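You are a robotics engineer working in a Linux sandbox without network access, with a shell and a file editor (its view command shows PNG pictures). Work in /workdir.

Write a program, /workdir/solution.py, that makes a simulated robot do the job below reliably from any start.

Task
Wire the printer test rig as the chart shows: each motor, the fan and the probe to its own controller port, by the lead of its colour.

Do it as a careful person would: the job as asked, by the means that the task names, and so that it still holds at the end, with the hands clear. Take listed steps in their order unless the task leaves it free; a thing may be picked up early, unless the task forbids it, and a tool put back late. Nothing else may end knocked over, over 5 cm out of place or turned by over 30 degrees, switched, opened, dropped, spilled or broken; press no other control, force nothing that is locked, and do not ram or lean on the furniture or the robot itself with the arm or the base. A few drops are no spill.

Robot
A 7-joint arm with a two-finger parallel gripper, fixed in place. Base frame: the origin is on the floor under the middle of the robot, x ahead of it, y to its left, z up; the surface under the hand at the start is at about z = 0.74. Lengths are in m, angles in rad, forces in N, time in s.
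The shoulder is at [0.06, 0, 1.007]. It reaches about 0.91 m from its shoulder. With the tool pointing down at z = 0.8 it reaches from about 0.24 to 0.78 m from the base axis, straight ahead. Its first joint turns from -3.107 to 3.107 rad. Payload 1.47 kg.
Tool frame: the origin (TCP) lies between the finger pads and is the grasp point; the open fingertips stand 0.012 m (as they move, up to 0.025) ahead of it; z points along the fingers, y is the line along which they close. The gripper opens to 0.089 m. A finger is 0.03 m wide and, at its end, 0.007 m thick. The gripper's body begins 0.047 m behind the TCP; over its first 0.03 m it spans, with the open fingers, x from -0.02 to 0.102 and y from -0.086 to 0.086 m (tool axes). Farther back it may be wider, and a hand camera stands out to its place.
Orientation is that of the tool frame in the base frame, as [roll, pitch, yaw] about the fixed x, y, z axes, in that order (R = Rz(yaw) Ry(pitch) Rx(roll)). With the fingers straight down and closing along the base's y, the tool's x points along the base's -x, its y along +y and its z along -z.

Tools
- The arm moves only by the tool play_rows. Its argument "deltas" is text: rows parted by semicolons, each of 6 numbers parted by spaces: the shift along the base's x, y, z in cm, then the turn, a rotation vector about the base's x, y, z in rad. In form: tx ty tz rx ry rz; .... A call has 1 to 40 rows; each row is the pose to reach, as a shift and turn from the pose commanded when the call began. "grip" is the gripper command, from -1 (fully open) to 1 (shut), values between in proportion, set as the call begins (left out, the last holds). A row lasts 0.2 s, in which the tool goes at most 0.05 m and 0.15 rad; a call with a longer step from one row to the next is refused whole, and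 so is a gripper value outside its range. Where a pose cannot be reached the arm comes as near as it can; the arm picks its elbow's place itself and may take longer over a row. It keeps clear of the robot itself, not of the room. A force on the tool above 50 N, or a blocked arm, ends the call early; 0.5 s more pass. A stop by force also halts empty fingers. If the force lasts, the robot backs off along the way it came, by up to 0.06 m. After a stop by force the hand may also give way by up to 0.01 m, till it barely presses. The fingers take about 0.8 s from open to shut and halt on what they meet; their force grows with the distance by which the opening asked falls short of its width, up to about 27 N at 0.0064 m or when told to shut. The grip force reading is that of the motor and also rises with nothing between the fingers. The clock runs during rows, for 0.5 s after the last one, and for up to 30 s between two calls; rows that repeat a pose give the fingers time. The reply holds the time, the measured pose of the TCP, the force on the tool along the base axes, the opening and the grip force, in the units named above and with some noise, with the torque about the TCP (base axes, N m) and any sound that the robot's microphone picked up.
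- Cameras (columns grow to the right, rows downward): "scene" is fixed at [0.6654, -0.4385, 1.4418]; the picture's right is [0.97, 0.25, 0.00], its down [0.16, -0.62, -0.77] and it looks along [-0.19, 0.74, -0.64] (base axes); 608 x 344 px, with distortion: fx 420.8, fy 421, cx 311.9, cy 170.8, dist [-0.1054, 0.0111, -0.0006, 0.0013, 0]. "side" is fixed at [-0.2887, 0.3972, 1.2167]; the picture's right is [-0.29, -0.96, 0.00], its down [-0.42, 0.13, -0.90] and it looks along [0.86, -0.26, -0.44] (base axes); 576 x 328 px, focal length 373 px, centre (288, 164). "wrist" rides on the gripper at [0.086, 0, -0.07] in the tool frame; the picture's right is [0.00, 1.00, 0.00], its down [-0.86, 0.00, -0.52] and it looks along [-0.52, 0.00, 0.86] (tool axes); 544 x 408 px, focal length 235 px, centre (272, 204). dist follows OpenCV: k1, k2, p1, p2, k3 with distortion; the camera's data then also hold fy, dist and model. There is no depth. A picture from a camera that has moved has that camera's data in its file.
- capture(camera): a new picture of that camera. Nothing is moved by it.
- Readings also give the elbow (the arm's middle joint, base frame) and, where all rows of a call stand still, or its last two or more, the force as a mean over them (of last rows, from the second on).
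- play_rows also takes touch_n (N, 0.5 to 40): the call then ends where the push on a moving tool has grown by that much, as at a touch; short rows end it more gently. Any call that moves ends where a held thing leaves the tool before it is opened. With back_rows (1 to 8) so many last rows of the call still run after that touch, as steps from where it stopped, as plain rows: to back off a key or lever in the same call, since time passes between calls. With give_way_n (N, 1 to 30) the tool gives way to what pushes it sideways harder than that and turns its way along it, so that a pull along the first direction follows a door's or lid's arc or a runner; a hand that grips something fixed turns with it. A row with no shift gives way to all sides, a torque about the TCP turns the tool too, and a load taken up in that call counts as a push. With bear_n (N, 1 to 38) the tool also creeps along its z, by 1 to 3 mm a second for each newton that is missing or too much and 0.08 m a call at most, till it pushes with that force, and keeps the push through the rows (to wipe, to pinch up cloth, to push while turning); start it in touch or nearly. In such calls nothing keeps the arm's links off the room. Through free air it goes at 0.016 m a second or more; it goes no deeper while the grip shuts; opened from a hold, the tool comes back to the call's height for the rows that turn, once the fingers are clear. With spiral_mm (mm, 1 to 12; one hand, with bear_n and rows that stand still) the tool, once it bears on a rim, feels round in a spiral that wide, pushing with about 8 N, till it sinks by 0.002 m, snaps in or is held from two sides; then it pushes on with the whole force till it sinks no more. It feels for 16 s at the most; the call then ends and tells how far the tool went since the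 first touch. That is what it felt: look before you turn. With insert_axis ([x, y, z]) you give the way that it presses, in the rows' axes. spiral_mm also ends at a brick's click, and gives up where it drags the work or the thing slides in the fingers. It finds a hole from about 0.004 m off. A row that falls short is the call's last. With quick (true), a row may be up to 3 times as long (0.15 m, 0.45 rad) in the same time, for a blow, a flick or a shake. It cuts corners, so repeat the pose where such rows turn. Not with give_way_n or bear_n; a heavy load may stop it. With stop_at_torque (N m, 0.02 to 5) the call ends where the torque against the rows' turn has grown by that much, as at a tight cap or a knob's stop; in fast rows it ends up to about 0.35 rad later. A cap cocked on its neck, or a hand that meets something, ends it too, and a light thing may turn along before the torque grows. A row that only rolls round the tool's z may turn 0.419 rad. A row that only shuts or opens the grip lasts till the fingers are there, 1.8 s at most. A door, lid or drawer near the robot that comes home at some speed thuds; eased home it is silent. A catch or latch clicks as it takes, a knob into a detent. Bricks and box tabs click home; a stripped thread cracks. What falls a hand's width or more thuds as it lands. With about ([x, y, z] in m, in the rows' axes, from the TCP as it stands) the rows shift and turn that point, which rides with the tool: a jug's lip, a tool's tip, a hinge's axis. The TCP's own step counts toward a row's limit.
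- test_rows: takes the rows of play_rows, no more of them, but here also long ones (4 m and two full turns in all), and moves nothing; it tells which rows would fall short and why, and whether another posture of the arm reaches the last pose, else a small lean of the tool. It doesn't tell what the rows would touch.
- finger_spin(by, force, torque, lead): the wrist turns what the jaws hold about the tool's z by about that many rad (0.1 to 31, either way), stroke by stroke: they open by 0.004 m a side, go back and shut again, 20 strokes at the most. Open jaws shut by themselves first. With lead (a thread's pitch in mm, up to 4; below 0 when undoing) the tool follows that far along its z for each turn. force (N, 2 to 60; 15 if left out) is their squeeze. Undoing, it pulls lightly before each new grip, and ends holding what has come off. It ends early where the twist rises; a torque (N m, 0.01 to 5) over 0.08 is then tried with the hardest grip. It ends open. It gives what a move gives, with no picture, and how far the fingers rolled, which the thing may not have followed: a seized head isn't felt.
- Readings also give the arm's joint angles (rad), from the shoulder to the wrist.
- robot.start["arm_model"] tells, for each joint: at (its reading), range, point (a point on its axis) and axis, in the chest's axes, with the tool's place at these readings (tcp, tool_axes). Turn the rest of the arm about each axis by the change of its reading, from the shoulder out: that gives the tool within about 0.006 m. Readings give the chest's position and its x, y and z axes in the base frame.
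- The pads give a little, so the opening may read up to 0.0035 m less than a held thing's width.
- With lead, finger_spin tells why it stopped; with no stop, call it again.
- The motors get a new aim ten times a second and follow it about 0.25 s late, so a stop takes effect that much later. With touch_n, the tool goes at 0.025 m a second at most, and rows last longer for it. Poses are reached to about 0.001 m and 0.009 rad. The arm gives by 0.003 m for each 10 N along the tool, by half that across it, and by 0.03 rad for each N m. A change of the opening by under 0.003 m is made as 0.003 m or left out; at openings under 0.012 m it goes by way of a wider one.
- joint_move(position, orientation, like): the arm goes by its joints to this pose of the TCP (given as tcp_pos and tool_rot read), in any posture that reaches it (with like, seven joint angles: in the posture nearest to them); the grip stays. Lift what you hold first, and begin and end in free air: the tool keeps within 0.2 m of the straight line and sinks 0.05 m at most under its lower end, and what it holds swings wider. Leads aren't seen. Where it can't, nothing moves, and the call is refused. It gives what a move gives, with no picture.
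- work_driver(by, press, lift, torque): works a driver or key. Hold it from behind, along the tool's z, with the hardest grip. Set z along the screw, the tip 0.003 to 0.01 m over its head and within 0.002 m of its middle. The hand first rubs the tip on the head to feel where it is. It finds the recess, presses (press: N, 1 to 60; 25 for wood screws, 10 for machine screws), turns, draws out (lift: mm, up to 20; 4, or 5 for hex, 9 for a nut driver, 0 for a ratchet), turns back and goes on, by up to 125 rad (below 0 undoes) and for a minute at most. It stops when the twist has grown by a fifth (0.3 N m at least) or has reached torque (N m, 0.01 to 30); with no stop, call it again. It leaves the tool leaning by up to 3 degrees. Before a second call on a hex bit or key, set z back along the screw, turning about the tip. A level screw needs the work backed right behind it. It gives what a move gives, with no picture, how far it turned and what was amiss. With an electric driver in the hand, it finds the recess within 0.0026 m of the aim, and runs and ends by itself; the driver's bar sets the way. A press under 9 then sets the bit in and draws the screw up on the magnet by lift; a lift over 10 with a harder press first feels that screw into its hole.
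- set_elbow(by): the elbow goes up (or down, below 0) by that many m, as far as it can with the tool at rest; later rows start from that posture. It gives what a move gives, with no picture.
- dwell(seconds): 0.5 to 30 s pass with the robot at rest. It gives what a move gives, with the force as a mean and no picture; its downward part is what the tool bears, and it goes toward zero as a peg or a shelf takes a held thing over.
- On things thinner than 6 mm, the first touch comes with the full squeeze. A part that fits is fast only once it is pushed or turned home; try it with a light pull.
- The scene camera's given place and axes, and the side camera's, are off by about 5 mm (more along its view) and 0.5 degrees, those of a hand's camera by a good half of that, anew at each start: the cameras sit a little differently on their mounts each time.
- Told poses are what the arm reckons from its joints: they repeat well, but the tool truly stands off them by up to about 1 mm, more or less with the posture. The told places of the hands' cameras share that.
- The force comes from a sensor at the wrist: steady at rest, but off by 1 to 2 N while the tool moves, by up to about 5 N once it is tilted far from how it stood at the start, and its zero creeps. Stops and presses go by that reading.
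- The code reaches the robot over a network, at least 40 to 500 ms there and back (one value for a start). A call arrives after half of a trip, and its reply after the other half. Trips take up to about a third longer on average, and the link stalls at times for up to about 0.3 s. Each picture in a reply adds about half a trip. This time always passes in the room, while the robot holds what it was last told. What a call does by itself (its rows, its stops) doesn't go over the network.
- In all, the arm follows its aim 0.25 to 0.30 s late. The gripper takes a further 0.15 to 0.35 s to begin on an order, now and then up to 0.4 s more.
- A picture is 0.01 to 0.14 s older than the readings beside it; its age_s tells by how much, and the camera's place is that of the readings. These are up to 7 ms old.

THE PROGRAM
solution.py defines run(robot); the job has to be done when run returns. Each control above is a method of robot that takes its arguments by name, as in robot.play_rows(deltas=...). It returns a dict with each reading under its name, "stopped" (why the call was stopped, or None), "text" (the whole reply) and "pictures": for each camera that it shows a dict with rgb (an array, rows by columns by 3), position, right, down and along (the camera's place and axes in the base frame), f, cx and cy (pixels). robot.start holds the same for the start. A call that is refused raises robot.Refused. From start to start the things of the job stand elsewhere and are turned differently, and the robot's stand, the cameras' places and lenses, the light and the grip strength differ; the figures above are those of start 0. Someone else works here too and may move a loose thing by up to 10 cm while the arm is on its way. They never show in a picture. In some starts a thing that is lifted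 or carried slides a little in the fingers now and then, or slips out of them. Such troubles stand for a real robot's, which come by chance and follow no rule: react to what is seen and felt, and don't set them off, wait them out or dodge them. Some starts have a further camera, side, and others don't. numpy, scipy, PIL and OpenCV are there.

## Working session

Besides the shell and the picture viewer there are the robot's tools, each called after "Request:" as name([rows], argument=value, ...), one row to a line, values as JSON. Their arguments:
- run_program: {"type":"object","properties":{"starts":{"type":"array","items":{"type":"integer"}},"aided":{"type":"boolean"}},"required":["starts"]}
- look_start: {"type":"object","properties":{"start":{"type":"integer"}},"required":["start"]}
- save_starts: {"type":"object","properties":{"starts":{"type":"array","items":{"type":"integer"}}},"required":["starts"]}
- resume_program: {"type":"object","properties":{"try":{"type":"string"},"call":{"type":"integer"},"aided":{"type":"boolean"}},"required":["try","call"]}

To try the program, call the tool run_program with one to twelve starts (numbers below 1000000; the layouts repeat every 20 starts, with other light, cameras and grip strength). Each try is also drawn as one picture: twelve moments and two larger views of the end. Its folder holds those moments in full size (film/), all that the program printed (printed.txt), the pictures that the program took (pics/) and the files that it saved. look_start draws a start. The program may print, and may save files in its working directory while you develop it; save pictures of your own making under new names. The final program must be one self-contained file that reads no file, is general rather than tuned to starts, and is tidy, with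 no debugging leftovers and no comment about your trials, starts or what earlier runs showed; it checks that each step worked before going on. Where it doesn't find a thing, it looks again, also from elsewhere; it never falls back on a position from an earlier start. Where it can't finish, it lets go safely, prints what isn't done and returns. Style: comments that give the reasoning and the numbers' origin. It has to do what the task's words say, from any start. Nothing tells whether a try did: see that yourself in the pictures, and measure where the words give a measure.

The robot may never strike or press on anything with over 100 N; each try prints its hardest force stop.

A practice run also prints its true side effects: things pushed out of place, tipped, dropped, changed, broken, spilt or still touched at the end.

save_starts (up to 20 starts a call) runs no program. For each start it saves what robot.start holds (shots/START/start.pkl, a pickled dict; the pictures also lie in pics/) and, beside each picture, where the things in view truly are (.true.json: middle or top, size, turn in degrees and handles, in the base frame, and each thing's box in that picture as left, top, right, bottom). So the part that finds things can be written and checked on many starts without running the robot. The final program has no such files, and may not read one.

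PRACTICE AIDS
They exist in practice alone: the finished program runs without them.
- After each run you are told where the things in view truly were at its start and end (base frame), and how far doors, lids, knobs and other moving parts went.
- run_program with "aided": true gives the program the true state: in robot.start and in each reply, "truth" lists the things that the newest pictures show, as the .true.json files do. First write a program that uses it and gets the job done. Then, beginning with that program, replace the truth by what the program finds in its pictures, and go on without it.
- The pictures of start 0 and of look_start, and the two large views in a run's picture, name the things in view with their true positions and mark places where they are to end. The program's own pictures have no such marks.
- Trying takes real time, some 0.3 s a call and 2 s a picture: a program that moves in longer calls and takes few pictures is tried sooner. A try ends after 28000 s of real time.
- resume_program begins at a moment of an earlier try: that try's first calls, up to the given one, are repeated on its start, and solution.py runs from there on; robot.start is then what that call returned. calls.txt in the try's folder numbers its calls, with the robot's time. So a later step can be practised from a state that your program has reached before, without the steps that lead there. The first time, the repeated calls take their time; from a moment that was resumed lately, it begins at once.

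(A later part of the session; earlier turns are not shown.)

View /workdir/v/a.png

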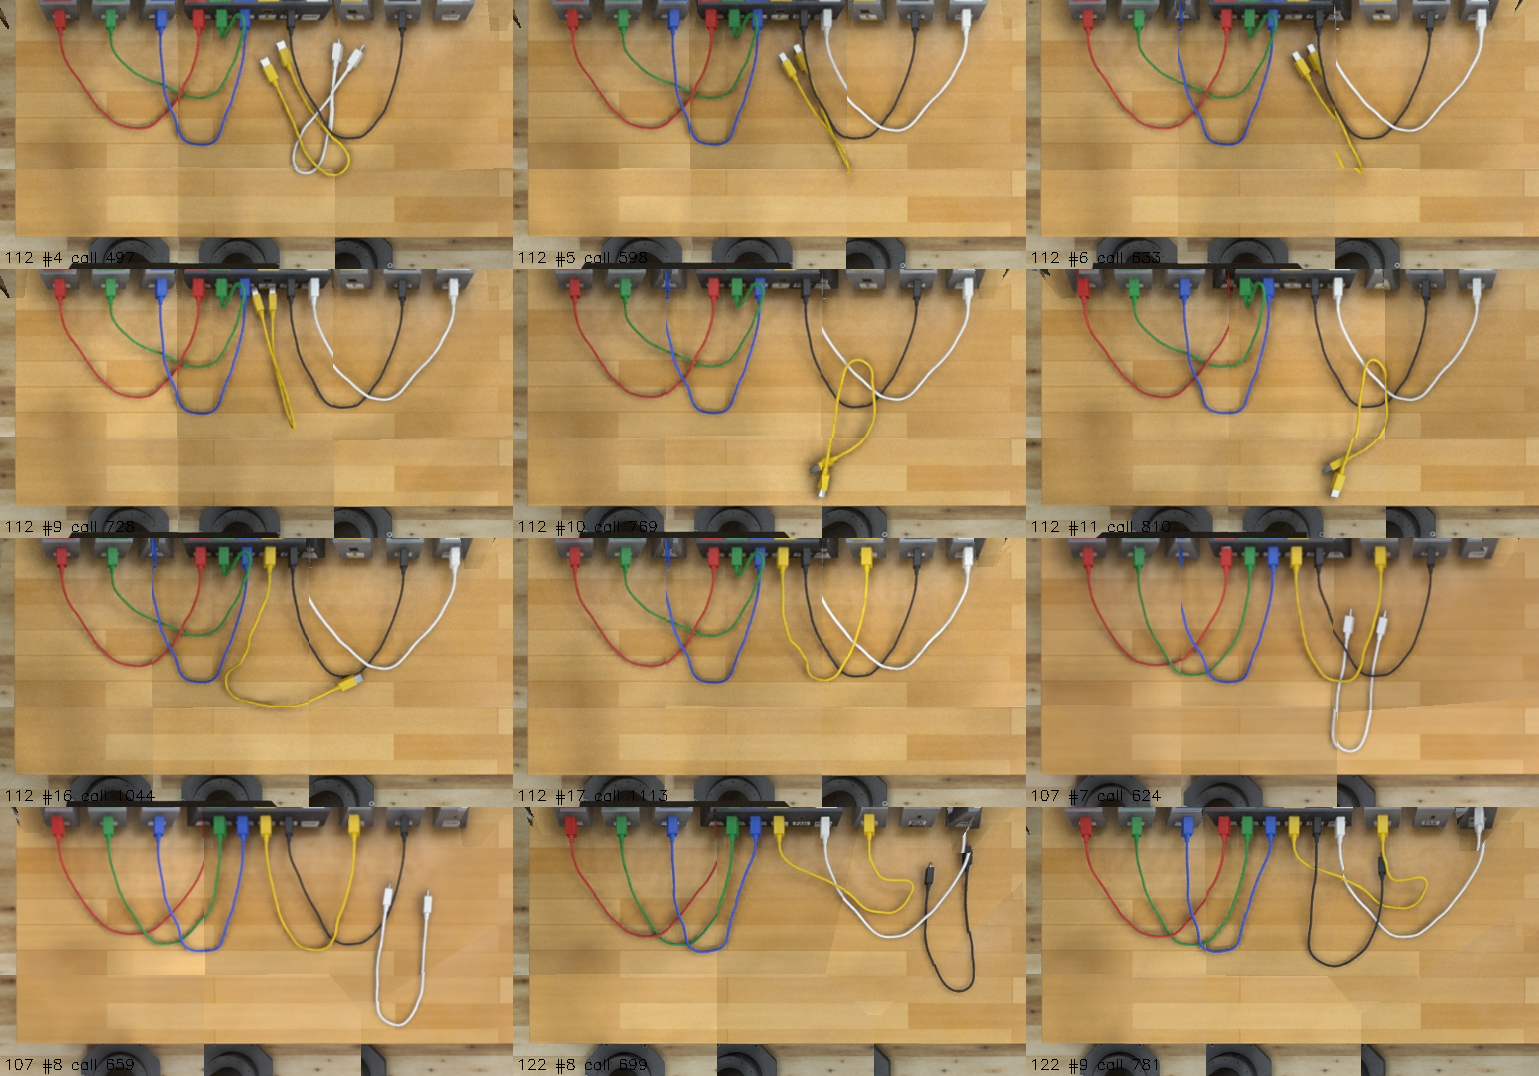

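```bash
cd /workdir && ls && cat build.sh && wc -l src/*.py && cat src/g_plan.py
```

```text
ba0.py
build.sh
cal.py
core.py
dv.py
exp1.py
exp2.py
final.py
final_v4.py
geo.py
kin0.py
lg.py
lib0.py
loc0.py
mont.py
mos.py
mos2.py
nf.py
nf2.py
notes.py
pics
pk.py
rigs.pkl
runs
sc.py
shots
solution.py
solution_dev.py
src
src_v1
src_v2
src_v3
src_v4
start0
t1.py
t10.py
t11.py
t12.py
t13.py
t14.py
t15.py
t16.py
t17.py
t2.py
t3.py
t4.py
t4b.py
t5.py
t6.py
t7.py
t8.py
t9.py
tb.py
tc.py
v
python3 - <<'PY'
import re
parts=[open('src/%s.py'%n).read().strip('\n') for n in 'a_model b_arm c_view d_rig e_leads f_find g_plan g_job'.split()]
s='\n\n\n'.join(parts)+'\n'
open('core.py','w').write(s)
open('final.py','w').write(s)
open('solution_dev.py','w').write(s+open('src/y_log.py').read()+open('src/z_dev.py').read())
PY
   84 src/a_model.py
  149 src/b_arm.py
   85 src/c_view.py
  150 src/d_rig.py
  118 src/e_leads.py
  123 src/f_find.py
  465 src/g_job.py
  280 src/g_plan.py
    4 src/y_log.py
   21 src/z_collect.py
   39 src/z_dev.py
   19 src/z_exp.py
 1537 total


# ---------------------------------------------------------------------------- the bench

LEAD_LENGTH = 0.46              # between the fronts of a lead's two plug bodies
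CELL, STRIDE = 0.002, 0.006     # the grain of the top view, and of a traced cable
EDGE_X, EDGE_Y = -0.33, 0.39    # the bench's front and left edges, in the rig frame
PLUGGED_X = -0.045              # plugged-in plugs and their sleeves stand out to here
HEADROOM = 0.07                 # lifted this much more than its length, a lead hangs free

# Costs are in m: what a thing counts for against so much of a detour.
Grip = namedtuple('Grip', 'cost index middle yaw')
# A way to move a lead by its cable. grip and drop are frames on the bench with x toward the
# plugs; the cable runs through the fingers at the angle turn to that. length is how much of
# the lead hangs from the fingers, 0 if it is only dragged.
Relay = namedtuple('Relay', 'cost colour grip drop turn length')


class Record:
    """What has been tried with one lead, so that a step that failed is not just repeated."""

    def __init__(self):
        self.drags, self.missed_grips, self.poor_drops = 0, [], []

    @property
    def failures(self):
        return len(self.missed_grips) + len(self.poor_drops)


def heading(angle):
    return np.stack([np.cos(angle), np.sin(angle)], -1)


def overstep(value, limit):
    """The cost of going past a limit: steep, but a little past it is better than nothing."""
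    return 5 * np.maximum(value - limit, 0)


def repeats(points, spots):
    """For each point, how many of the spots lie within 0.02 m of it."""
    return sum(np.linalg.norm(points - spot, axis=-1) < 0.02 for spot in spots)


def plugs_only(top):
    """A top view without the cables: only what is 10 mm wide is left."""
    return cv2.morphologyEx(top, cv2.MORPH_OPEN, disc(5))


class Bench:
    """A top view of where each lead lies, from one survey. Places are in the rig frame."""

    def __init__(self, sights, rig, shoulder):
        self.sights, self.rig = sights, rig
        self.shoulder = apply(inverse(rig), shoulder)[:2]
        self.xs, self.ys = spaced(0.24, CELL) - 0.24, spaced(0.46, CELL)
        points = grid(raised(rig, 0.003), self.xs, self.ys)
        nearest = np.argmin([sight.remoteness(points) for sight in sights], 0)
        self.seen = {}
        for colour in CHART:
            top = np.choose(nearest, [sight.view.sample(sight.colours[colour] * sight.clear, points)
                                      for sight in sights])
            # What is wider than two plugs, or faint, is the floor or the robot's foot.
            self.seen[colour] = ramp(cv2.morphologyEx(top, cv2.MORPH_TOPHAT, disc(17)), 0.35, 0.75)
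        self.lying = dict(self.seen)    # once a lead is traced, with its hidden stretches too
        self.inside = np.float32((self.xs > EDGE_X + 0.02) & (self.ys[:, None] < EDGE_Y - 0.01))

    def cells(self, points):
        return ((np.asarray(points)[..., :2] - (self.xs[0], self.ys[0])) / CELL).astype(np.float32)

    def read(self, image, points):
        cells = self.cells(points)
        values = cv2.remap(image, cells.reshape(1, -1, 2), None, cv2.INTER_LINEAR)
        return values.reshape(cells.shape[:-1])

    def others(self, colour):
        return np.max([self.lying[other] for other in CHART if other != colour], 0)

    def place(self, plug):
        """The middle of the plug's body, and its heading."""
        to_rig = inverse(self.rig)
        return apply(to_rig, body_middle(plug))[:2], yaw_of(to_rig @ plug.pose)

    def thickest(self, colour):
        """Where a lead's plug may be if none shows its outline: a list of one place or none."""
        level = cv2.blur(self.seen[colour] * self.inside * (self.xs < PLUGGED_X), (7, 7))
        row, column = np.unravel_index(level.argmax(), level.shape)
        return [(np.array([self.xs[column], self.ys[row]]), 0.0)] if level.max() > 0.4 else []

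    def trace(self, colour, middle, yaw):
        """A lead's course from the front of one plug on, a point every STRIDE (beam search)."""
        # Where the lead is not seen it most likely runs under another, for 0.08 m at the most.
        own = cv2.GaussianBlur(self.seen[colour], (0, 0), 0.7)
        worth = np.maximum(own, 0.15 * self.others(colour) * cv2.dilate(own, disc(41)))
        turns = np.linspace(-0.45, 0.45, 7)     # no bend is tighter than 13 mm in radius
        # Two plugs that touch are seen as one with a wrong heading, so all headings get a chance.
        angles = yaw + np.pi + np.arange(12) * np.pi / 6
        along = STRIDE * np.arange(6) - SHAPE[colour].length / 2
        paths = middle + along[:, None] * heading(angles)[:, None]
        scores = self.read(worth, paths).sum(1) + 4 * (angles == angles[0])
        while (paths.shape[1] - 1) * STRIDE < LEAD_LENGTH:
            angles = (angles[:, None] + turns).ravel()
            paths = np.repeat(paths, len(turns), 0)
            ends = paths[:, -1] + STRIDE * heading(angles)
            scores = (scores[:, None] - 1.5 * turns ** 2).ravel() + self.read(worth, ends)
            order = np.argsort(-scores)
            states = np.round(np.column_stack([ends / CELL, angles / 0.15])[order])
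            keep = order[np.sort(np.unique(states, axis=0, return_index=True)[1])[:400]]
            paths = np.concatenate([paths, ends[:, None]], 1)[keep]
            angles, scores = angles[keep], scores[keep]
        return paths[0]

    def courses(self, plugs):
        """Trace each lead from its loose plugs. Beyond the bench only these courses count."""
        courses = {}
        for colour, found in plugs.items():
            starts = [self.place(plug) for plug in found] or self.thickest(colour)
            if starts:
                courses[colour] = max((self.trace(colour, *start) for start in starts),
                                      key=lambda course: self.read(self.seen[colour], course).sum())
        for colour in CHART:
            line = np.zeros_like(self.inside)
            if colour in courses:
                cv2.polylines(line, [np.int32(self.cells(courses[colour]) + 0.5)], False, 1.0, 2)
            self.seen[colour] *= np.maximum(self.inside, cv2.dilate(line, disc(3)))
            self.lying[colour] = np.maximum(self.seen[colour], 0.7 * line)
        return courses

    def beyond_reach(self, points, margin=0.0):
        """How far points lie outside the ring that the hand reaches pointing down.

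        Told is 0.24 to 0.78 m from the base's axis, which is 0.06 m behind the shoulder.
        """
        radius = np.linalg.norm(points - self.shoulder, axis=-1)
        return np.maximum(np.maximum(0.19 - radius, radius - 0.71) + margin, 0)

    def hampered(self, plug):
        """Whether a plug lies among the plugged-in ones, or another is in the fingers' way."""
        pose = inverse(self.rig) @ plug.pose
        inner = SHAPE[plug.colour].width / 2 + GAP
        lands = np.linspace(inner + 0.001, inner + FINGER_THICK, 4)
        points = grid(pose, spaced(FINGER_HALF, CELL) - 0.02, np.r_[-lands, lands])
        thick = plugs_only(np.max(list(self.seen.values()), 0))
        return pose[0, 3] > PLUGGED_X or self.read(thick, points).mean() > 0.08

    def cable_grips(self, colour, course, span, record):
        """The places at which the fingers could take a cable, within a span of its course."""
        others = self.others(colour)
        for index in range(*span):
            piece = course[index - 2:index + 3]         # about a finger's width
            middle, (dx, dy) = piece.mean(0), piece[0] - piece[-1]
            pose = frame(*middle, yaw=np.arctan2(dy, dx))
            clutter = self.read(others, grid(pose, spaced(0.018, CELL), spaced(0.018, CELL))).mean()
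            far = np.vstack([course[:index - 7], course[index + 8:]])
            # One cable right across makes a clutter of 0.11; it would be gripped as well.
            cost = (3 * clutter + 0.3 * (np.linalg.norm(far - middle, axis=1).min() < 0.022)
                    + 0.15 * (1 - self.read(self.seen[colour], piece).mean())
                    + 2 * overstep(middle[0] + FINGER_HALF, PLUGGED_X)
                    + 0.1 * repeats(middle, record.missed_grips))
            yield Grip(cost, index, middle, yaw_of(pose))

    def landing(self, colour, offsets, goals, tether, record):
        """Where to lay a held cable down so that its plugs come to lie on bare wood.

        offsets are the plugs' places as seen from the fingers and goals their sockets' y, both
        from right to left; tether is None or a wired socket's place and the cable left to it.
        """
        others = self.others(colour)
        # The plug with the fingers beside it needs 38 mm; it lands to within about 15 mm.
        clutter = cv2.blur(cv2.blur(others + plugs_only(others), (19, 19)), (13, 15))
        x, y = np.meshgrid(np.arange(-0.36, -0.1, 0.005), spaced(0.34, 0.005))
        hands, options = np.column_stack([x.ravel(), y.ravel()]), []
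        for yaw in spaced(0.6, 0.15):
            cost = (0.08 * abs(yaw) + 5 * self.beyond_reach(hands)
                    + 0.04 * repeats(hands, record.poor_drops))
            if tether:
                cost += overstep(np.linalg.norm(hands - tether[0], axis=1), tether[1])
            for offset, goal in zip(offsets, goals):
                spots = hands + frame(yaw=yaw)[:2, :2] @ offset
                # Best is 0.1 m before the socket; under 0.075 m plugged-in ones are in the way.
                cost += (1.5 * self.read(clutter, spots) + 5 * self.beyond_reach(spots)
                         + 0.5 * abs(spots[:, 1] - goal) + 0.25 * abs(spots[:, 0] + 0.1)
                         + overstep(spots[:, 0], -0.075) + overstep(abs(spots[:, 1]), 0.33))
            options.append((cost.min(), frame(*hands[cost.argmin()], yaw=yaw)))
        cost, pose = min(options, key=lambda option: option[0])
        # The plugs cannot be nearer to their sockets than the spread of the laid lead allows.
        return cost - 0.5 * abs(np.ptp(goals) - np.ptp([offset[1] for offset in offsets])), pose

    def lift(self, colour, course, sockets, record):
        """The best way to lift a lead, or its one loose end, and lay it before its sockets."""
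        goals, last = sorted(socket_y(socket) for socket in sockets), len(course) - 1
        whole = len(sockets) == 2
        ends = course[[0, last]] if whole else course[:1]

        def facing(grip):
            dx, dy = ends.mean(0) - grip.middle
            return np.arctan2(dy, dx)

        def tether(grip):
            """The wired end's socket, and the cable left to it when 0.09 m have gone into bends."""
            return (0, sum(CHART[colour][1:]) - goals[0]), STRIDE * (last - grip.index) - 0.09

        def cost(grip):
            plain = grip.cost + 12 * self.beyond_reach(grip.middle)
            if whole:
                # A lead keeps its shape. Held anywhere but at the tip of its U it lands twisted.
                skew = abs(np.cos(grip.yaw - facing(grip)))
                return plain + STRIDE * abs(grip.index - last / 2) + 0.7 * max(skew - 0.4, 0)
            # A loose end is taken 0.07 m from its plug's front, and must not come taut as it rises.
            anchor, cable = tether(grip)
            span = np.hypot(np.linalg.norm(grip.middle - anchor), STRIDE * grip.index + HEADROOM)
            return plain + STRIDE * abs(grip.index - 12) + overstep(span, cable + 0.04)

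        stretch = (22, last - 21) if whole else (10, 30)
        grip = min(self.cable_grips(colour, course, stretch, record), key=cost)
        pose = frame(*grip.middle, yaw=facing(grip))
        if whole:
            # Laid down, the U is 0.1 m wide, and its bend takes up 33 mm of each strand.
            side = np.copysign(0.05, (ends[0] - ends[1]) @ pose[:2, 1])
            offsets = sorted([(STRIDE * grip.index - 0.046, side),
                              (STRIDE * (last - grip.index) - 0.046, -side)],
                             key=lambda offset: offset[1])
        else:
            offsets = [(STRIDE * grip.index - 0.018, 0.0)]
        more, drop = self.landing(colour, offsets, goals, None if whole else tether(grip), record)
        length = max(offset[0] for offset in offsets) + 0.035
        return cost(grip), Relay(more, colour, pose, drop, grip.yaw - facing(grip), length)

    def drag(self, colour, course, record):
        """The best way to drag a lead till the tip of its U lies free and within reach."""
        last = len(course) - 1
        tip = course[last // 2 - 3:last // 2 + 4].mean(0)

        def cost(grip):
            return (grip.cost + 0.4 * STRIDE * abs(grip.index - last / 2)
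                    + 2 * self.beyond_reach(grip.middle))

        grip = min(self.cable_grips(colour, course, (10, last - 9), record), key=cost)
        shifts = np.stack(np.meshgrid(*[spaced(0.14, 0.01)] * 2), -1).reshape(-1, 2)
        tips, hands = tip + shifts, grip.middle + shifts
        ends = course[[0, last], 0][:, None] + shifts[:, 0]
        # The tip lags behind the fingers, so it is given 0.04 m to spare all round.
        costs = (0.3 * abs(np.linalg.norm(shifts, axis=1) - 0.07)
                 + 3 * self.read(cv2.blur(self.others(colour), (40, 40)), tips)
                 + 5 * self.beyond_reach(tips, 0.04) + 5 * self.beyond_reach(hands)
                 + overstep(EDGE_X - 0.03, tips[:, 0]) + overstep(abs(tips[:, 1]), 0.34)
                 + 2 * overstep(hands[:, 0] + FINGER_HALF, PLUGGED_X)
                 + overstep(ends.max(0), -0.02) + overstep(EDGE_X + 0.1, ends.min(0)))
        drop = frame(*hands[costs.argmin()], yaw=grip.yaw)
        return cost(grip), Relay(0.0, colour, frame(*grip.middle, yaw=grip.yaw), drop, 0.0, 0.0)

    def relay(self, colour, course, sockets, record):
        """What to do next with a lead, and what that counts for against the other leads."""
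        cost, relay = self.lift(colour, course, sockets, record)
        if len(sockets) == 2:
            drag_cost, drag = self.drag(colour, course, record)
            # A drag is an extra step, and the less promising the more often it has been tried.
            if drag_cost + 0.16 + 0.12 * record.drags < cost:
                cost, relay = drag_cost + 0.16, drag
            # A half wired lead comes first, then one whose tip lies where wired leads will hang.
            cost += 0.4 - 1.5 * max(course[len(course) // 2, 0] + 0.25, 0)
        # A lead that lies over this one is likely to be dragged along.
        covered = STRIDE * self.read(self.others(colour), course).sum()
        return relay._replace(cost=relay.cost + cost + 3 * covered + 0.1 * record.failures)

    def wiring(self, plugs, sockets):
        """Which of a freshly laid lead's plugs goes first, and to which socket."""
        if len(plugs) == 1:
            return plugs[0], sockets[0]
        ahead = sum(heading(self.place(plug)[1]) for plug in plugs)
        plugs = sorted(plugs, key=lambda plug: self.place(plug)[0] @ (-ahead[1], ahead[0]))
        sockets = sorted(sockets, key=socket_y)

        def cost(index):
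            x, y = self.place(plugs[1 - index])[0]
            beyond = (2 * index - 1) * (socket_y(sockets[index]) - y)
            # The first plug must not pass its twin, and should drag it as little as can be.
            return np.hypot(x, beyond) + 1.0 * (beyond < 0.03)

        index = min((0, 1), key=cost)
        return plugs[index], sockets[index]
```

```bash
cd /workdir && cat src/g_job.py
```

```text
# ---------------------------------------------------------------------------- the job

CARRY_Z = 0.05          # a carried plug's middle above the bench: it clears the plugged-in ones
MOST_STEPS = 40         # a step lays out one lead; six are needed if nothing goes amiss
# What the opening reads with one 4 mm cable between the pads, which give; two read more.
CABLE_GRIPPED, CABLE_HELD = (0.001, 0.005), (0.0003, 0.005)
# Points on the hand's hull: the fingertips, the knuckles of the nearly shut gripper, the camera.
HAND_POINTS = np.vstack([
    corners((-FINGER_HALF, FINGER_HALF), (-0.018, 0.018), (TIP_Z,)),
    corners((-0.022, 0.022), np.linspace(-0.068, 0.068, 9), (-0.045,)),
    corners(np.linspace(0.03, 0.104, 5), np.linspace(-0.048, 0.048, 7), (-0.045,))])


def plug_held(shape):
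    """What the opening reads with just a plug between the pads; a cable would add 3 mm."""
    return shape.width - 0.002, shape.width + 0.002


def hold_for(lean):
    """The tool in the plug's frame: fingers 5 mm behind the body's front, 1 mm above its foot."""
    sin, cos = np.sin(lean), np.cos(lean)
    return frame(-0.005 - TIP_Z * sin - FINGER_HALF * cos, 0,
                 -0.005 + TIP_Z * cos + FINGER_HALF * sin) @ hand(lean)


class Job:
    """The arm, where the rig stands, and what has been done so far."""

    def __init__(self, robot):
        self.robot = robot
        self.arm = Arm(robot)
        self.mount = inverse(self.arm.pose) @ View(robot.start['pictures']['wrist']).told
        self.rig, self.fix = None, np.eye(4)
        self.entered = {}       # socket that a plug was put to -> whether it clicked there
        self.wired = set()      # sockets that have their plug in them now
        self.doubted = set()    # those of them whose plug may not be quite home
        self.records = {colour: Record() for colour in CHART}

    # ------------------------------------------------------------------------ looking

    def look(self):
        picture = self.robot.capture(camera='wrist')['pictures']['wrist']
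        return View(picture, self.fix, self.mount, self.arm.opening)

    def views_from(self, poses):
        """The views from those of the tool's poses that the arm can reach."""
        return [self.look() for pose in poses if self.arm.travel(self.arm.reaching(pose))]

    def search_views(self):
        """The pictures at hand, then new ones from high up, ever farther to both sides."""
        for picture in self.robot.start['pictures'].values():
            yield View(picture)
        x, y = self.robot.start['tcp_pos'][:2]
        for swing in (0.0, 0.6, -0.6, 1.2, -1.2):
            bearing = frame(z=BENCH_Z + 0.35, yaw=np.arctan2(y, x) + swing)
            yield from self.views_from([bearing @ frame(0.45) @ hand()])

    def measure_rig(self, guess):
        """Fit the rig and the camera's mounting to close-ups of the sockets and labels."""
        self.arm.park_spot = apply(guess, (-0.2, 0, 0))
        views = self.views_from([guess @ frame(-0.09, 0, 0.15) @ hand()])
        rig, fix = adjust(views, guess, np.eye(4), margins=(0.012, 0.005))
        # Turned and leaning views tell the camera's error from the rig's.
        spots = ((-0.05, 0, 0.095, 0.5, 0), (-0.06, 0.235, 0.095, 0, 0.35),
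                 (-0.06, 0.19, 0.11, 0, 0), (-0.06, 0, 0.095, 0, 0.45),
                 (-0.05, 0, 0.095, -0.5, 0), (-0.06, -0.19, 0.11, 0, 0),
                 (-0.06, -0.235, 0.095, 0, 0.35))
        views += self.views_from([rig @ frame(*spot) @ hand(lean) for *spot, lean in spots])
        self.rig, self.fix = adjust(views, rig, fix, margins=(0.006, 0.003))

    def find_rig(self):
        # The chart stands 0.29 m high; the hand stays above that till the rig is confirmed.
        rise = max(0, BENCH_Z + 0.34 - self.arm.pose[2, 3])
        self.arm.move(raised(self.arm.pose, rise), opening=FULL_OPEN)
        for view in self.search_views():
            score, guess = spot_controller(view)
            if score > 0.6:
                for nearer in self.views_from([guess @ frame(-0.16, 0, 0.34) @ hand()]):
                    score, guess = spot_controller(nearer)
                    if score > 0.7:
                        self.measure_rig(guess)
                        return
        raise Trouble('the controller is nowhere in sight')

    def survey(self, spots):
        """Look at the bench from above these places of it."""
        sights = []
        for x, y in spots:
            # Tipped back by 0.22 rad the camera sees 0.28 m of bench, past the open fingers.
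            poses = [self.rig @ frame(x - 0.04 * k, y * (1 - 0.6 * k), 0.2) @ hand(-0.22)
                     for k in np.linspace(0, 1, 11)]
            pose = next((pose for pose in poses if self.arm.slack(pose) > 0.012), poses[-1])
            if self.arm.travel(pose, opening=FULL_OPEN):
                sights.append(Sight(self.look(), self.rig))
        if not sights:
            raise Trouble('the arm cannot look at the bench')
        return Bench(sights, self.rig, self.arm.shoulder)

    def survey_all(self, shift):
        """Look at the whole bench in three strips, which are moved sideways by shift."""
        side = np.copysign(0.25, apply(inverse(self.rig), self.arm.pose[:3, 3])[1])
        spots = ((-0.09, side), (-0.25, side), (-0.25, 0),
                 (-0.09, 0), (-0.09, -side), (-0.25, -side))
        return self.survey([(x, y + shift) for x, y in spots])

    def seat(self, socket):
        """The pose of a plug that is home in this socket."""
        return self.rig @ frame(0, socket_y(socket), SOCKET_Z)

    def open_sockets(self, colour):
        return [socket for socket in SOCKETS if socket[0] == colour and socket not in self.wired]

    def loose_plugs(self, sights, colour, near=None):
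        seats = [self.seat(socket) for socket in self.wired if socket[0] == colour]
        return find_plugs(sights, colour, seats, near)[:2 - len(seats)]

    def close_look(self, plug):
        """The plug as seen from just above; it is followed if it has been moved a little."""
        for _ in range(3):
            poses = (self.arm.reaching(raised(plug.pose, up) @ hand()) for up in (0.075, 0.115))
            pose = next(filter(self.clear_of_rig, poses), None)
            if pose is None or not self.arm.travel(pose, opening=0.05):
                raise Trouble('the arm cannot look at the plug')
            last, middle = plug, body_middle(plug)
            found = self.loose_plugs([Sight(self.look(), self.rig)], plug.colour, middle)
            if not found:
                raise Trouble('the plug is no longer where it was')
            plug = min(found, key=lambda other: np.linalg.norm(body_middle(other) - middle))
            if np.linalg.norm(plug.pose[:3, 3] - last.pose[:3, 3]) < 0.008:
                break
        return plug

    # ------------------------------------------------------------------------ holding

    def clear_of_rig(self, pose):
        points = apply(inverse(self.rig) @ pose, HAND_POINTS)
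        return not any(((points > solid.min(0)) & (points < solid.max(0))).all(1).any()
                       for solid in rig_solids())

    def choose_hold(self, socket, places=()):
        """The plainest hold on a plug that suits its socket and these places, and its pose there.

        The hand may lean forward for reach, and a round plug may go in rolled.
        """
        rolls = spaced(0.4, 0.1) if socket[0] in ROUND_HOLE else (0,)
        options = sorted(((lean, roll) for lean in np.arange(0, 0.53, 0.04) for roll in rolls),
                         key=lambda option: option[0] + 0.6 * abs(option[1]))
        for margin in (0.02, 0.006):
            for lean, roll in options:
                hold, seat = hold_for(lean), self.seat(socket) @ frame(roll=roll)
                poses = [place @ hold for place in (*places, seat @ frame(0.003))]
                if all(self.arm.slack(pose) > margin and self.clear_of_rig(pose) for pose in poses):
                    return hold, seat
        raise Trouble('the plug is out of reach')

    def holds(self, openings):
        return openings[0] < self.arm.opening < openings[1]

    def carry(self, colour, target, openings):
        """Move a held lead, but never tug: a seated plug may let go at 5 N."""
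        stopped = self.arm.move(target, touch_n=5)
        if stopped:
            # If the lead's other end is wired it has felt the pull, and is to be pressed again.
            self.doubted |= {socket for socket in self.wired if socket[0] == colour}
        if not self.holds(openings):
            raise Trouble('the lead has slipped out of the fingers')
        if stopped:
            raise Trouble('the lead is caught')

    def let_go(self, opening, rise=0.05):
        self.arm.grip(opening)
        self.arm.move(raised(self.arm.pose, rise))

    # ------------------------------------------------------------------------ laying a lead out

    def relay_path(self, relay):
        """The hand's poses: over the cable, on it, lifted clear, and down a quarter circle."""
        grip, drop, length = self.rig @ relay.grip, self.rig @ relay.drop, relay.length
        spots = [raised(grip, 0.03), grip]
        if length:
            top = length + HEADROOM
            # The lead is lifted well inside the bench's edge, in case it slips.
            inward = frame(max(EDGE_X + 0.09 - relay.grip[0, 3], 0), 0, top)
            spots += [self.rig @ inward @ relay.grip, drop @ frame(length, 0, top)]
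            spots += [drop @ frame(length * (1 - np.sin(angle)), 0, 0.01 + length * np.cos(angle))
                      for angle in (0.3, 0.8, 1.2, np.pi / 2)]
        else:
            spots += [raised(grip, 0.015), raised(drop, 0.015)]
        paths = [[self.arm.reaching(spot @ frame(z=TIP_Z, yaw=relay.turn + flip) @ hand())
                  for spot in spots] for flip in (0, np.pi)]
        for path in sorted(paths, key=self.arm.winding):
            if all(map(self.clear_of_rig, path)) and self.arm.prepare(path):
                return path
        raise Trouble('no posture lifts the lead')

    def pinch(self, over, grip):
        """Shut the fingers on a cable. They have to be down on the bench: its middle is 2 mm up."""
        arm, (slope_x, slope_y) = self.arm, abs(grip[2, :2])
        for opening in (0.018, 0.032):
            arm.move(over, opening=opening, rest=3)
            # The aim is under the bench's level, for a bend that droops beyond its edge.
            arm.move(raised(grip, -0.007), touch_n=3)
            lowest_corner = slope_x * FINGER_HALF + slope_y * (opening / 2 + FINGER_THICK)
            # Any higher, a finger stands on the cable, and wider fingers may pass it.
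            if arm.pose[2, 3] - grip[2, 3] < lowest_corner + 0.0024:
                break
        # The arm's give keeps the fingers down as they shut, all the more if they are tipped.
        # At the bench's edge they stay just clear instead, or the outer one would hook on.
        at_edge = apply(inverse(self.rig), grip[:3, 3])[0] < EDGE_X + 0.01
        sink = -0.0005 if at_edge else 0.001 + min(slope_y * opening / 2, 0.003)
        arm.nudge(np.array([0, 0, -sink]))
        arm.grip(0)
        if not self.holds(CABLE_GRIPPED):
            raise Trouble('the fingers did not get the cable alone')
        arm.move(raised(arm.pose, 0.008))

    def lay_out(self, relay):
        """Take a lead by its cable out from among the others, and lay it on top of them."""
        over, grip, *way = self.relay_path(relay)
        self.arm.move(raised(over, 0.04), opening=0.018)
        release = 0.022
        try:
            self.pinch(over, grip)
            for pose in way:
                self.carry(relay.colour, pose, CABLE_HELD)
            if relay.length:
                release = 0.06      # a laid lead springs back some 0.02 m, and there is room
        except Trouble:
            if self.holds(CABLE_HELD):
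                self.arm.move(over, touch_n=8)
            raise
        finally:
            # A cable that leans on a pad clings to it, till the hand has risen well above it.
            self.let_go(release, rise=0.15)

    # ------------------------------------------------------------------------ plugging in

    def pick(self, plug, hold):
        """Shut the fingers on a plug's sides; returns the hold that they have got.

        If the opening is not the body's width, a cable beside it is caught too and the fingers
        pass over its 4 mm, or the cable holds the plug rolled up on an edge and they roll along.
        """
        arm, shape = self.arm, SHAPE[plug.colour]
        for roll, rise in ((0, 0), (0, 0.0045), (0.5, 0.004), (-0.5, 0.004)):
            # On an edge the body's middle is 3.5 mm higher than when it lies flat.
            grasp = raised(plug.pose, 0.007 * abs(roll)) @ frame(roll=roll) @ raised(hold, rise)
            opening = shape.width + 2 * GAP + 0.004 * abs(roll)
            if rise:
                arm.grip(opening)
                arm.move(arm.pose @ frame(z=-0.025))
            arm.move(grasp @ frame(z=-0.025), opening=opening, rest=2)
            stopped = arm.move(grasp, touch_n=4)
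            # More than 7 mm short, the pads would get only the top third of the body.
            if rise + (inverse(arm.pose) @ grasp)[2, 3] > 0.007:
                raise Trouble('the fingers landed on something')
            if stopped:
                arm.move(raised(arm.pose, 0.001))
            arm.grip(0)
            if self.holds(plug_held(shape)):
                return raised(hold, rise + (inverse(arm.pose) @ grasp)[2, 3])
            if arm.opening < 0.008:     # no plug at all between the pads
                break
        raise Trouble('the fingers did not get the plug alone')

    def depth(self, seat, hold):
        """How far the front of the held plug's body is past the socket's face."""
        return (inverse(seat) @ self.arm.pose @ inverse(hold))[0, 3]

    def push(self, seat, hold, zero, most):
        """Push along the socket's axis in small steps, till a click or a force of most; ease off.

        The arm gives about 0.5 mm per newton, and not straight back, so each step also
        takes away the side load, which would wedge the plug.
        """
        arm, axes, clicks = self.arm, seat[:3, :3], self.arm.clicks
        for _ in range(20):
            along, *across = axes.T @ (arm.force - zero)
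            # 3 mm past its seat the plug is sliding in the fingers.
            if arm.clicks > clicks or -along > most or self.depth(seat, hold) > 0.003:
                break
            # The steps shrink as the force nears the 50 N at which the arm stops.
            stride = np.clip((44 + along) / 6000, 0.0015, 0.003)
            if arm.nudge(axes @ np.r_[stride, np.multiply(across, 0.0002)]):
                break
        for _ in range(4):
            if np.linalg.norm(arm.force - zero) < 4:
                break
            arm.nudge(0.0003 * (arm.force - zero))

    def insert(self, socket, seat, hold):
        """Feel the held plug into its socket and push it; says if it clicked home."""
        arm, shape = self.arm, SHAPE[socket[0]]
        before = seat @ frame(-shape.nose - 0.007) @ hold
        self.carry(socket[0], before, plug_held(shape))
        arm.settle(before)
        zero, clicks = arm.force, arm.clicks
        arm.move(seat @ frame(-shape.nose + 0.005) @ hold, touch_n=3)
        touched = self.depth(seat, hold)
        self.entered[socket] = False
        arm.move(arm.pose, rest=2, bear_n=12, spiral_mm=4, insert_axis=seat[:3, 0].tolist())
        if arm.clicks == clicks:
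            # The spiral counts a hole as found once the tool has sunk by about 2 mm.
            if self.depth(seat, hold) < min(touched + 0.0018, -shape.nose + 0.004):
                raise Trouble('the plug does not find its socket')
            self.push(seat, hold, zero, 38)     # fits take up to 35 N
        return arm.clicks > clicks

    def put_back(self, shape, hold):
        """Lay a plug that is still held on the bench, clear of the sockets."""
        here = inverse(self.rig) @ self.arm.pose @ inverse(hold)
        x, y = here[:2, 3]
        self.arm.move(self.rig @ frame(min(-shape.nose - 0.012 - x, 0)) @ here @ hold, touch_n=35)
        lying = frame(min(x, -0.06), y, shape.height / 2 + 0.0005, yaw_of(here))
        self.arm.move(self.rig @ lying @ hold, touch_n=4)

    def press_home(self, socket):
        """Press on the back of a plug that may not be home; if that fails, take it out again.

        The pads hold about 32 N by friction, which is too little for the tightest fits.
        """
        arm, shape = self.arm, SHAPE[socket[0]]
        hold, seat = self.choose_hold(socket)
        behind = frame(0.005 - shape.length) @ hold
        start = seat @ frame(-shape.nose) @ behind
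        if not arm.prepare([raised(start, 0.04), start, seat @ hold]):
            raise Trouble('no posture reaches the socket')
        arm.move(raised(start, 0.04), opening=shape.width + 2 * GAP, rest=3)
        clicked_before = self.entered.pop(socket)
        self.wired.discard(socket)
        try:
            arm.move(start, touch_n=4)
            arm.grip(0.008)     # just wider than the sleeve
            zero, clicks = arm.force, arm.clicks
            if not arm.move(seat @ frame(0.005) @ behind, touch_n=3):
                raise Trouble('the plug has fallen out of its socket')
            # A plug that went in askew may click only as the push is eased off.
            for _ in range(2):
                self.push(seat, behind, zero, 43)
                # One that has stayed home just stands firm; unlatched it stands about 5 mm out.
                if arm.clicks > clicks or (clicked_before and self.depth(seat, behind) > -0.0015):
                    self.note_click(socket)
                    return
            arm.grip(shape.width + 2 * GAP)
            arm.move(seat @ frame(-0.003) @ hold, touch_n=6)
            arm.grip(0)
            self.put_back(shape, hold)
            raise Trouble('the plug does not click home')
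        finally:
            self.let_go(shape.width + 2 * GAP)

    def note_click(self, socket):
        self.entered[socket] = True
        self.wired.add(socket)
        self.doubted.discard(socket)

    def plug_in(self, plug, socket):
        plug, shape = self.close_look(plug), SHAPE[plug.colour]
        # The plug is first drawn back, out from under any cable that lies over its nose.
        drawn = plug.pose @ frame(-shape.nose - 0.004, 0, 0.005)
        lifted = raised(drawn, CARRY_Z - shape.height / 2 - 0.005)
        hold, seat = self.choose_hold(socket, (plug.pose, lifted))
        above = raised(seat @ frame(-shape.nose - 0.014), CARRY_Z - SOCKET_Z)
        if not self.arm.prepare([pose @ hold for pose in (lifted, plug.pose, lifted, above, seat)]):
            raise Trouble('no posture carries the plug to its socket')
        self.arm.move(lifted @ hold)
        try:
            hold = self.pick(plug, hold)
            for pose in (drawn, lifted, above):
                self.carry(plug.colour, pose @ hold, plug_held(shape))
            clicked = self.insert(socket, seat, hold)
        except Trouble:
            if self.holds(plug_held(shape)):
                self.put_back(shape, hold)
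            raise
        finally:
            self.let_go(shape.width + 2 * GAP)
        if clicked:
            self.note_click(socket)
        else:
            self.press_home(socket)

    # ------------------------------------------------------------------------ the whole

    def wire_laid(self, relay):
        """Plug in what is loose of a lead that has just been laid out."""
        x, y, _ = apply(relay.drop, (relay.length, 0, 0))
        while self.open_sockets(relay.colour):
            bench, sockets = self.survey([(min(x, -0.09), y)]), self.open_sockets(relay.colour)
            plugs = self.loose_plugs(bench.sights, relay.colour)
            if len(plugs) < len(sockets):
                raise Trouble('a plug is not to be seen')
            plug, socket = bench.wiring(plugs, sockets)
            # If laying it out anew has not helped three times, the fingers may as well try.
            if bench.hampered(plug) and len(self.records[relay.colour].poor_drops) < 3:
                raise Trouble('a plug does not lie free')
            self.plug_in(plug, socket)

    def work_on(self, relay):
        record = self.records[relay.colour]
        try:
            self.lay_out(relay)
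        except Trouble:
            record.missed_grips.append(relay.grip[:2, 3])
            raise
        if not relay.length:
            record.drags += 1
            return
        try:
            self.wire_laid(relay)
        except Trouble:
            record.poor_drops.append(relay.drop[:2, 3])
            raise

    def step(self, shift):
        """Look at everything and do the next thing; says if all is wired and seen to be so."""
        bench = self.survey_all(shift)
        # A plug in its socket fills 0.8 or more of the place, an empty socket 0.1 or less.
        seen = {socket for socket in self.entered
                if seat_fill(bench.sights, [socket[0]], self.seat(socket)) > 0.4}
        # One that lies hidden under another lead is taken to be there still.
        hidden = {socket for socket in self.wired - seen
                  if seat_fill(bench.sights, CHART, self.seat(socket)) > 0.6}
        self.doubted |= seen - self.wired
        self.wired = seen | hidden
        if self.doubted & seen:
            self.press_home(min(self.doubted & seen))
            return False
        if len(self.wired) == len(SOCKETS):
            return True
        courses = bench.courses({colour: self.loose_plugs(bench.sights, colour)
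                                 for colour in CHART if self.open_sockets(colour)})
        if not courses:
            raise Trouble('no loose lead is in sight')
        relays = [bench.relay(colour, course, self.open_sockets(colour), self.records[colour])
                  for colour, course in courses.items()]
        self.work_on(min(relays, key=lambda relay: relay.cost))
        return False

    def wire_all(self):
        """Go on step by step. Every step ends with the fingers open and lifted, come what may."""
        shifts = cycle((0.0, 0.04, -0.04))
        shift = next(shifts)
        for _ in range(MOST_STEPS):
            try:
                if self.rig is None:
                    self.find_rig()
                if self.step(shift):
                    return
            except (Trouble, self.robot.Refused) as trouble:
                print('Looking again: %s.' % trouble)
                shift = next(shifts)    # what was misjudged may look clearer from elsewhere


def run(robot):
    job = Job(robot)
    job.wire_all()
    job.let_go(FULL_OPEN)
    missing = [socket for socket in SOCKETS if socket not in job.wired - job.doubted]
    for colour, end in missing:
        print('Not done: the %s lead is not home in the %s %s.' % (colour, CHART[colour][0], end))
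    if not missing:
        print('All six leads are wired: twelve plugs clicked home and are seen in their sockets.')
```

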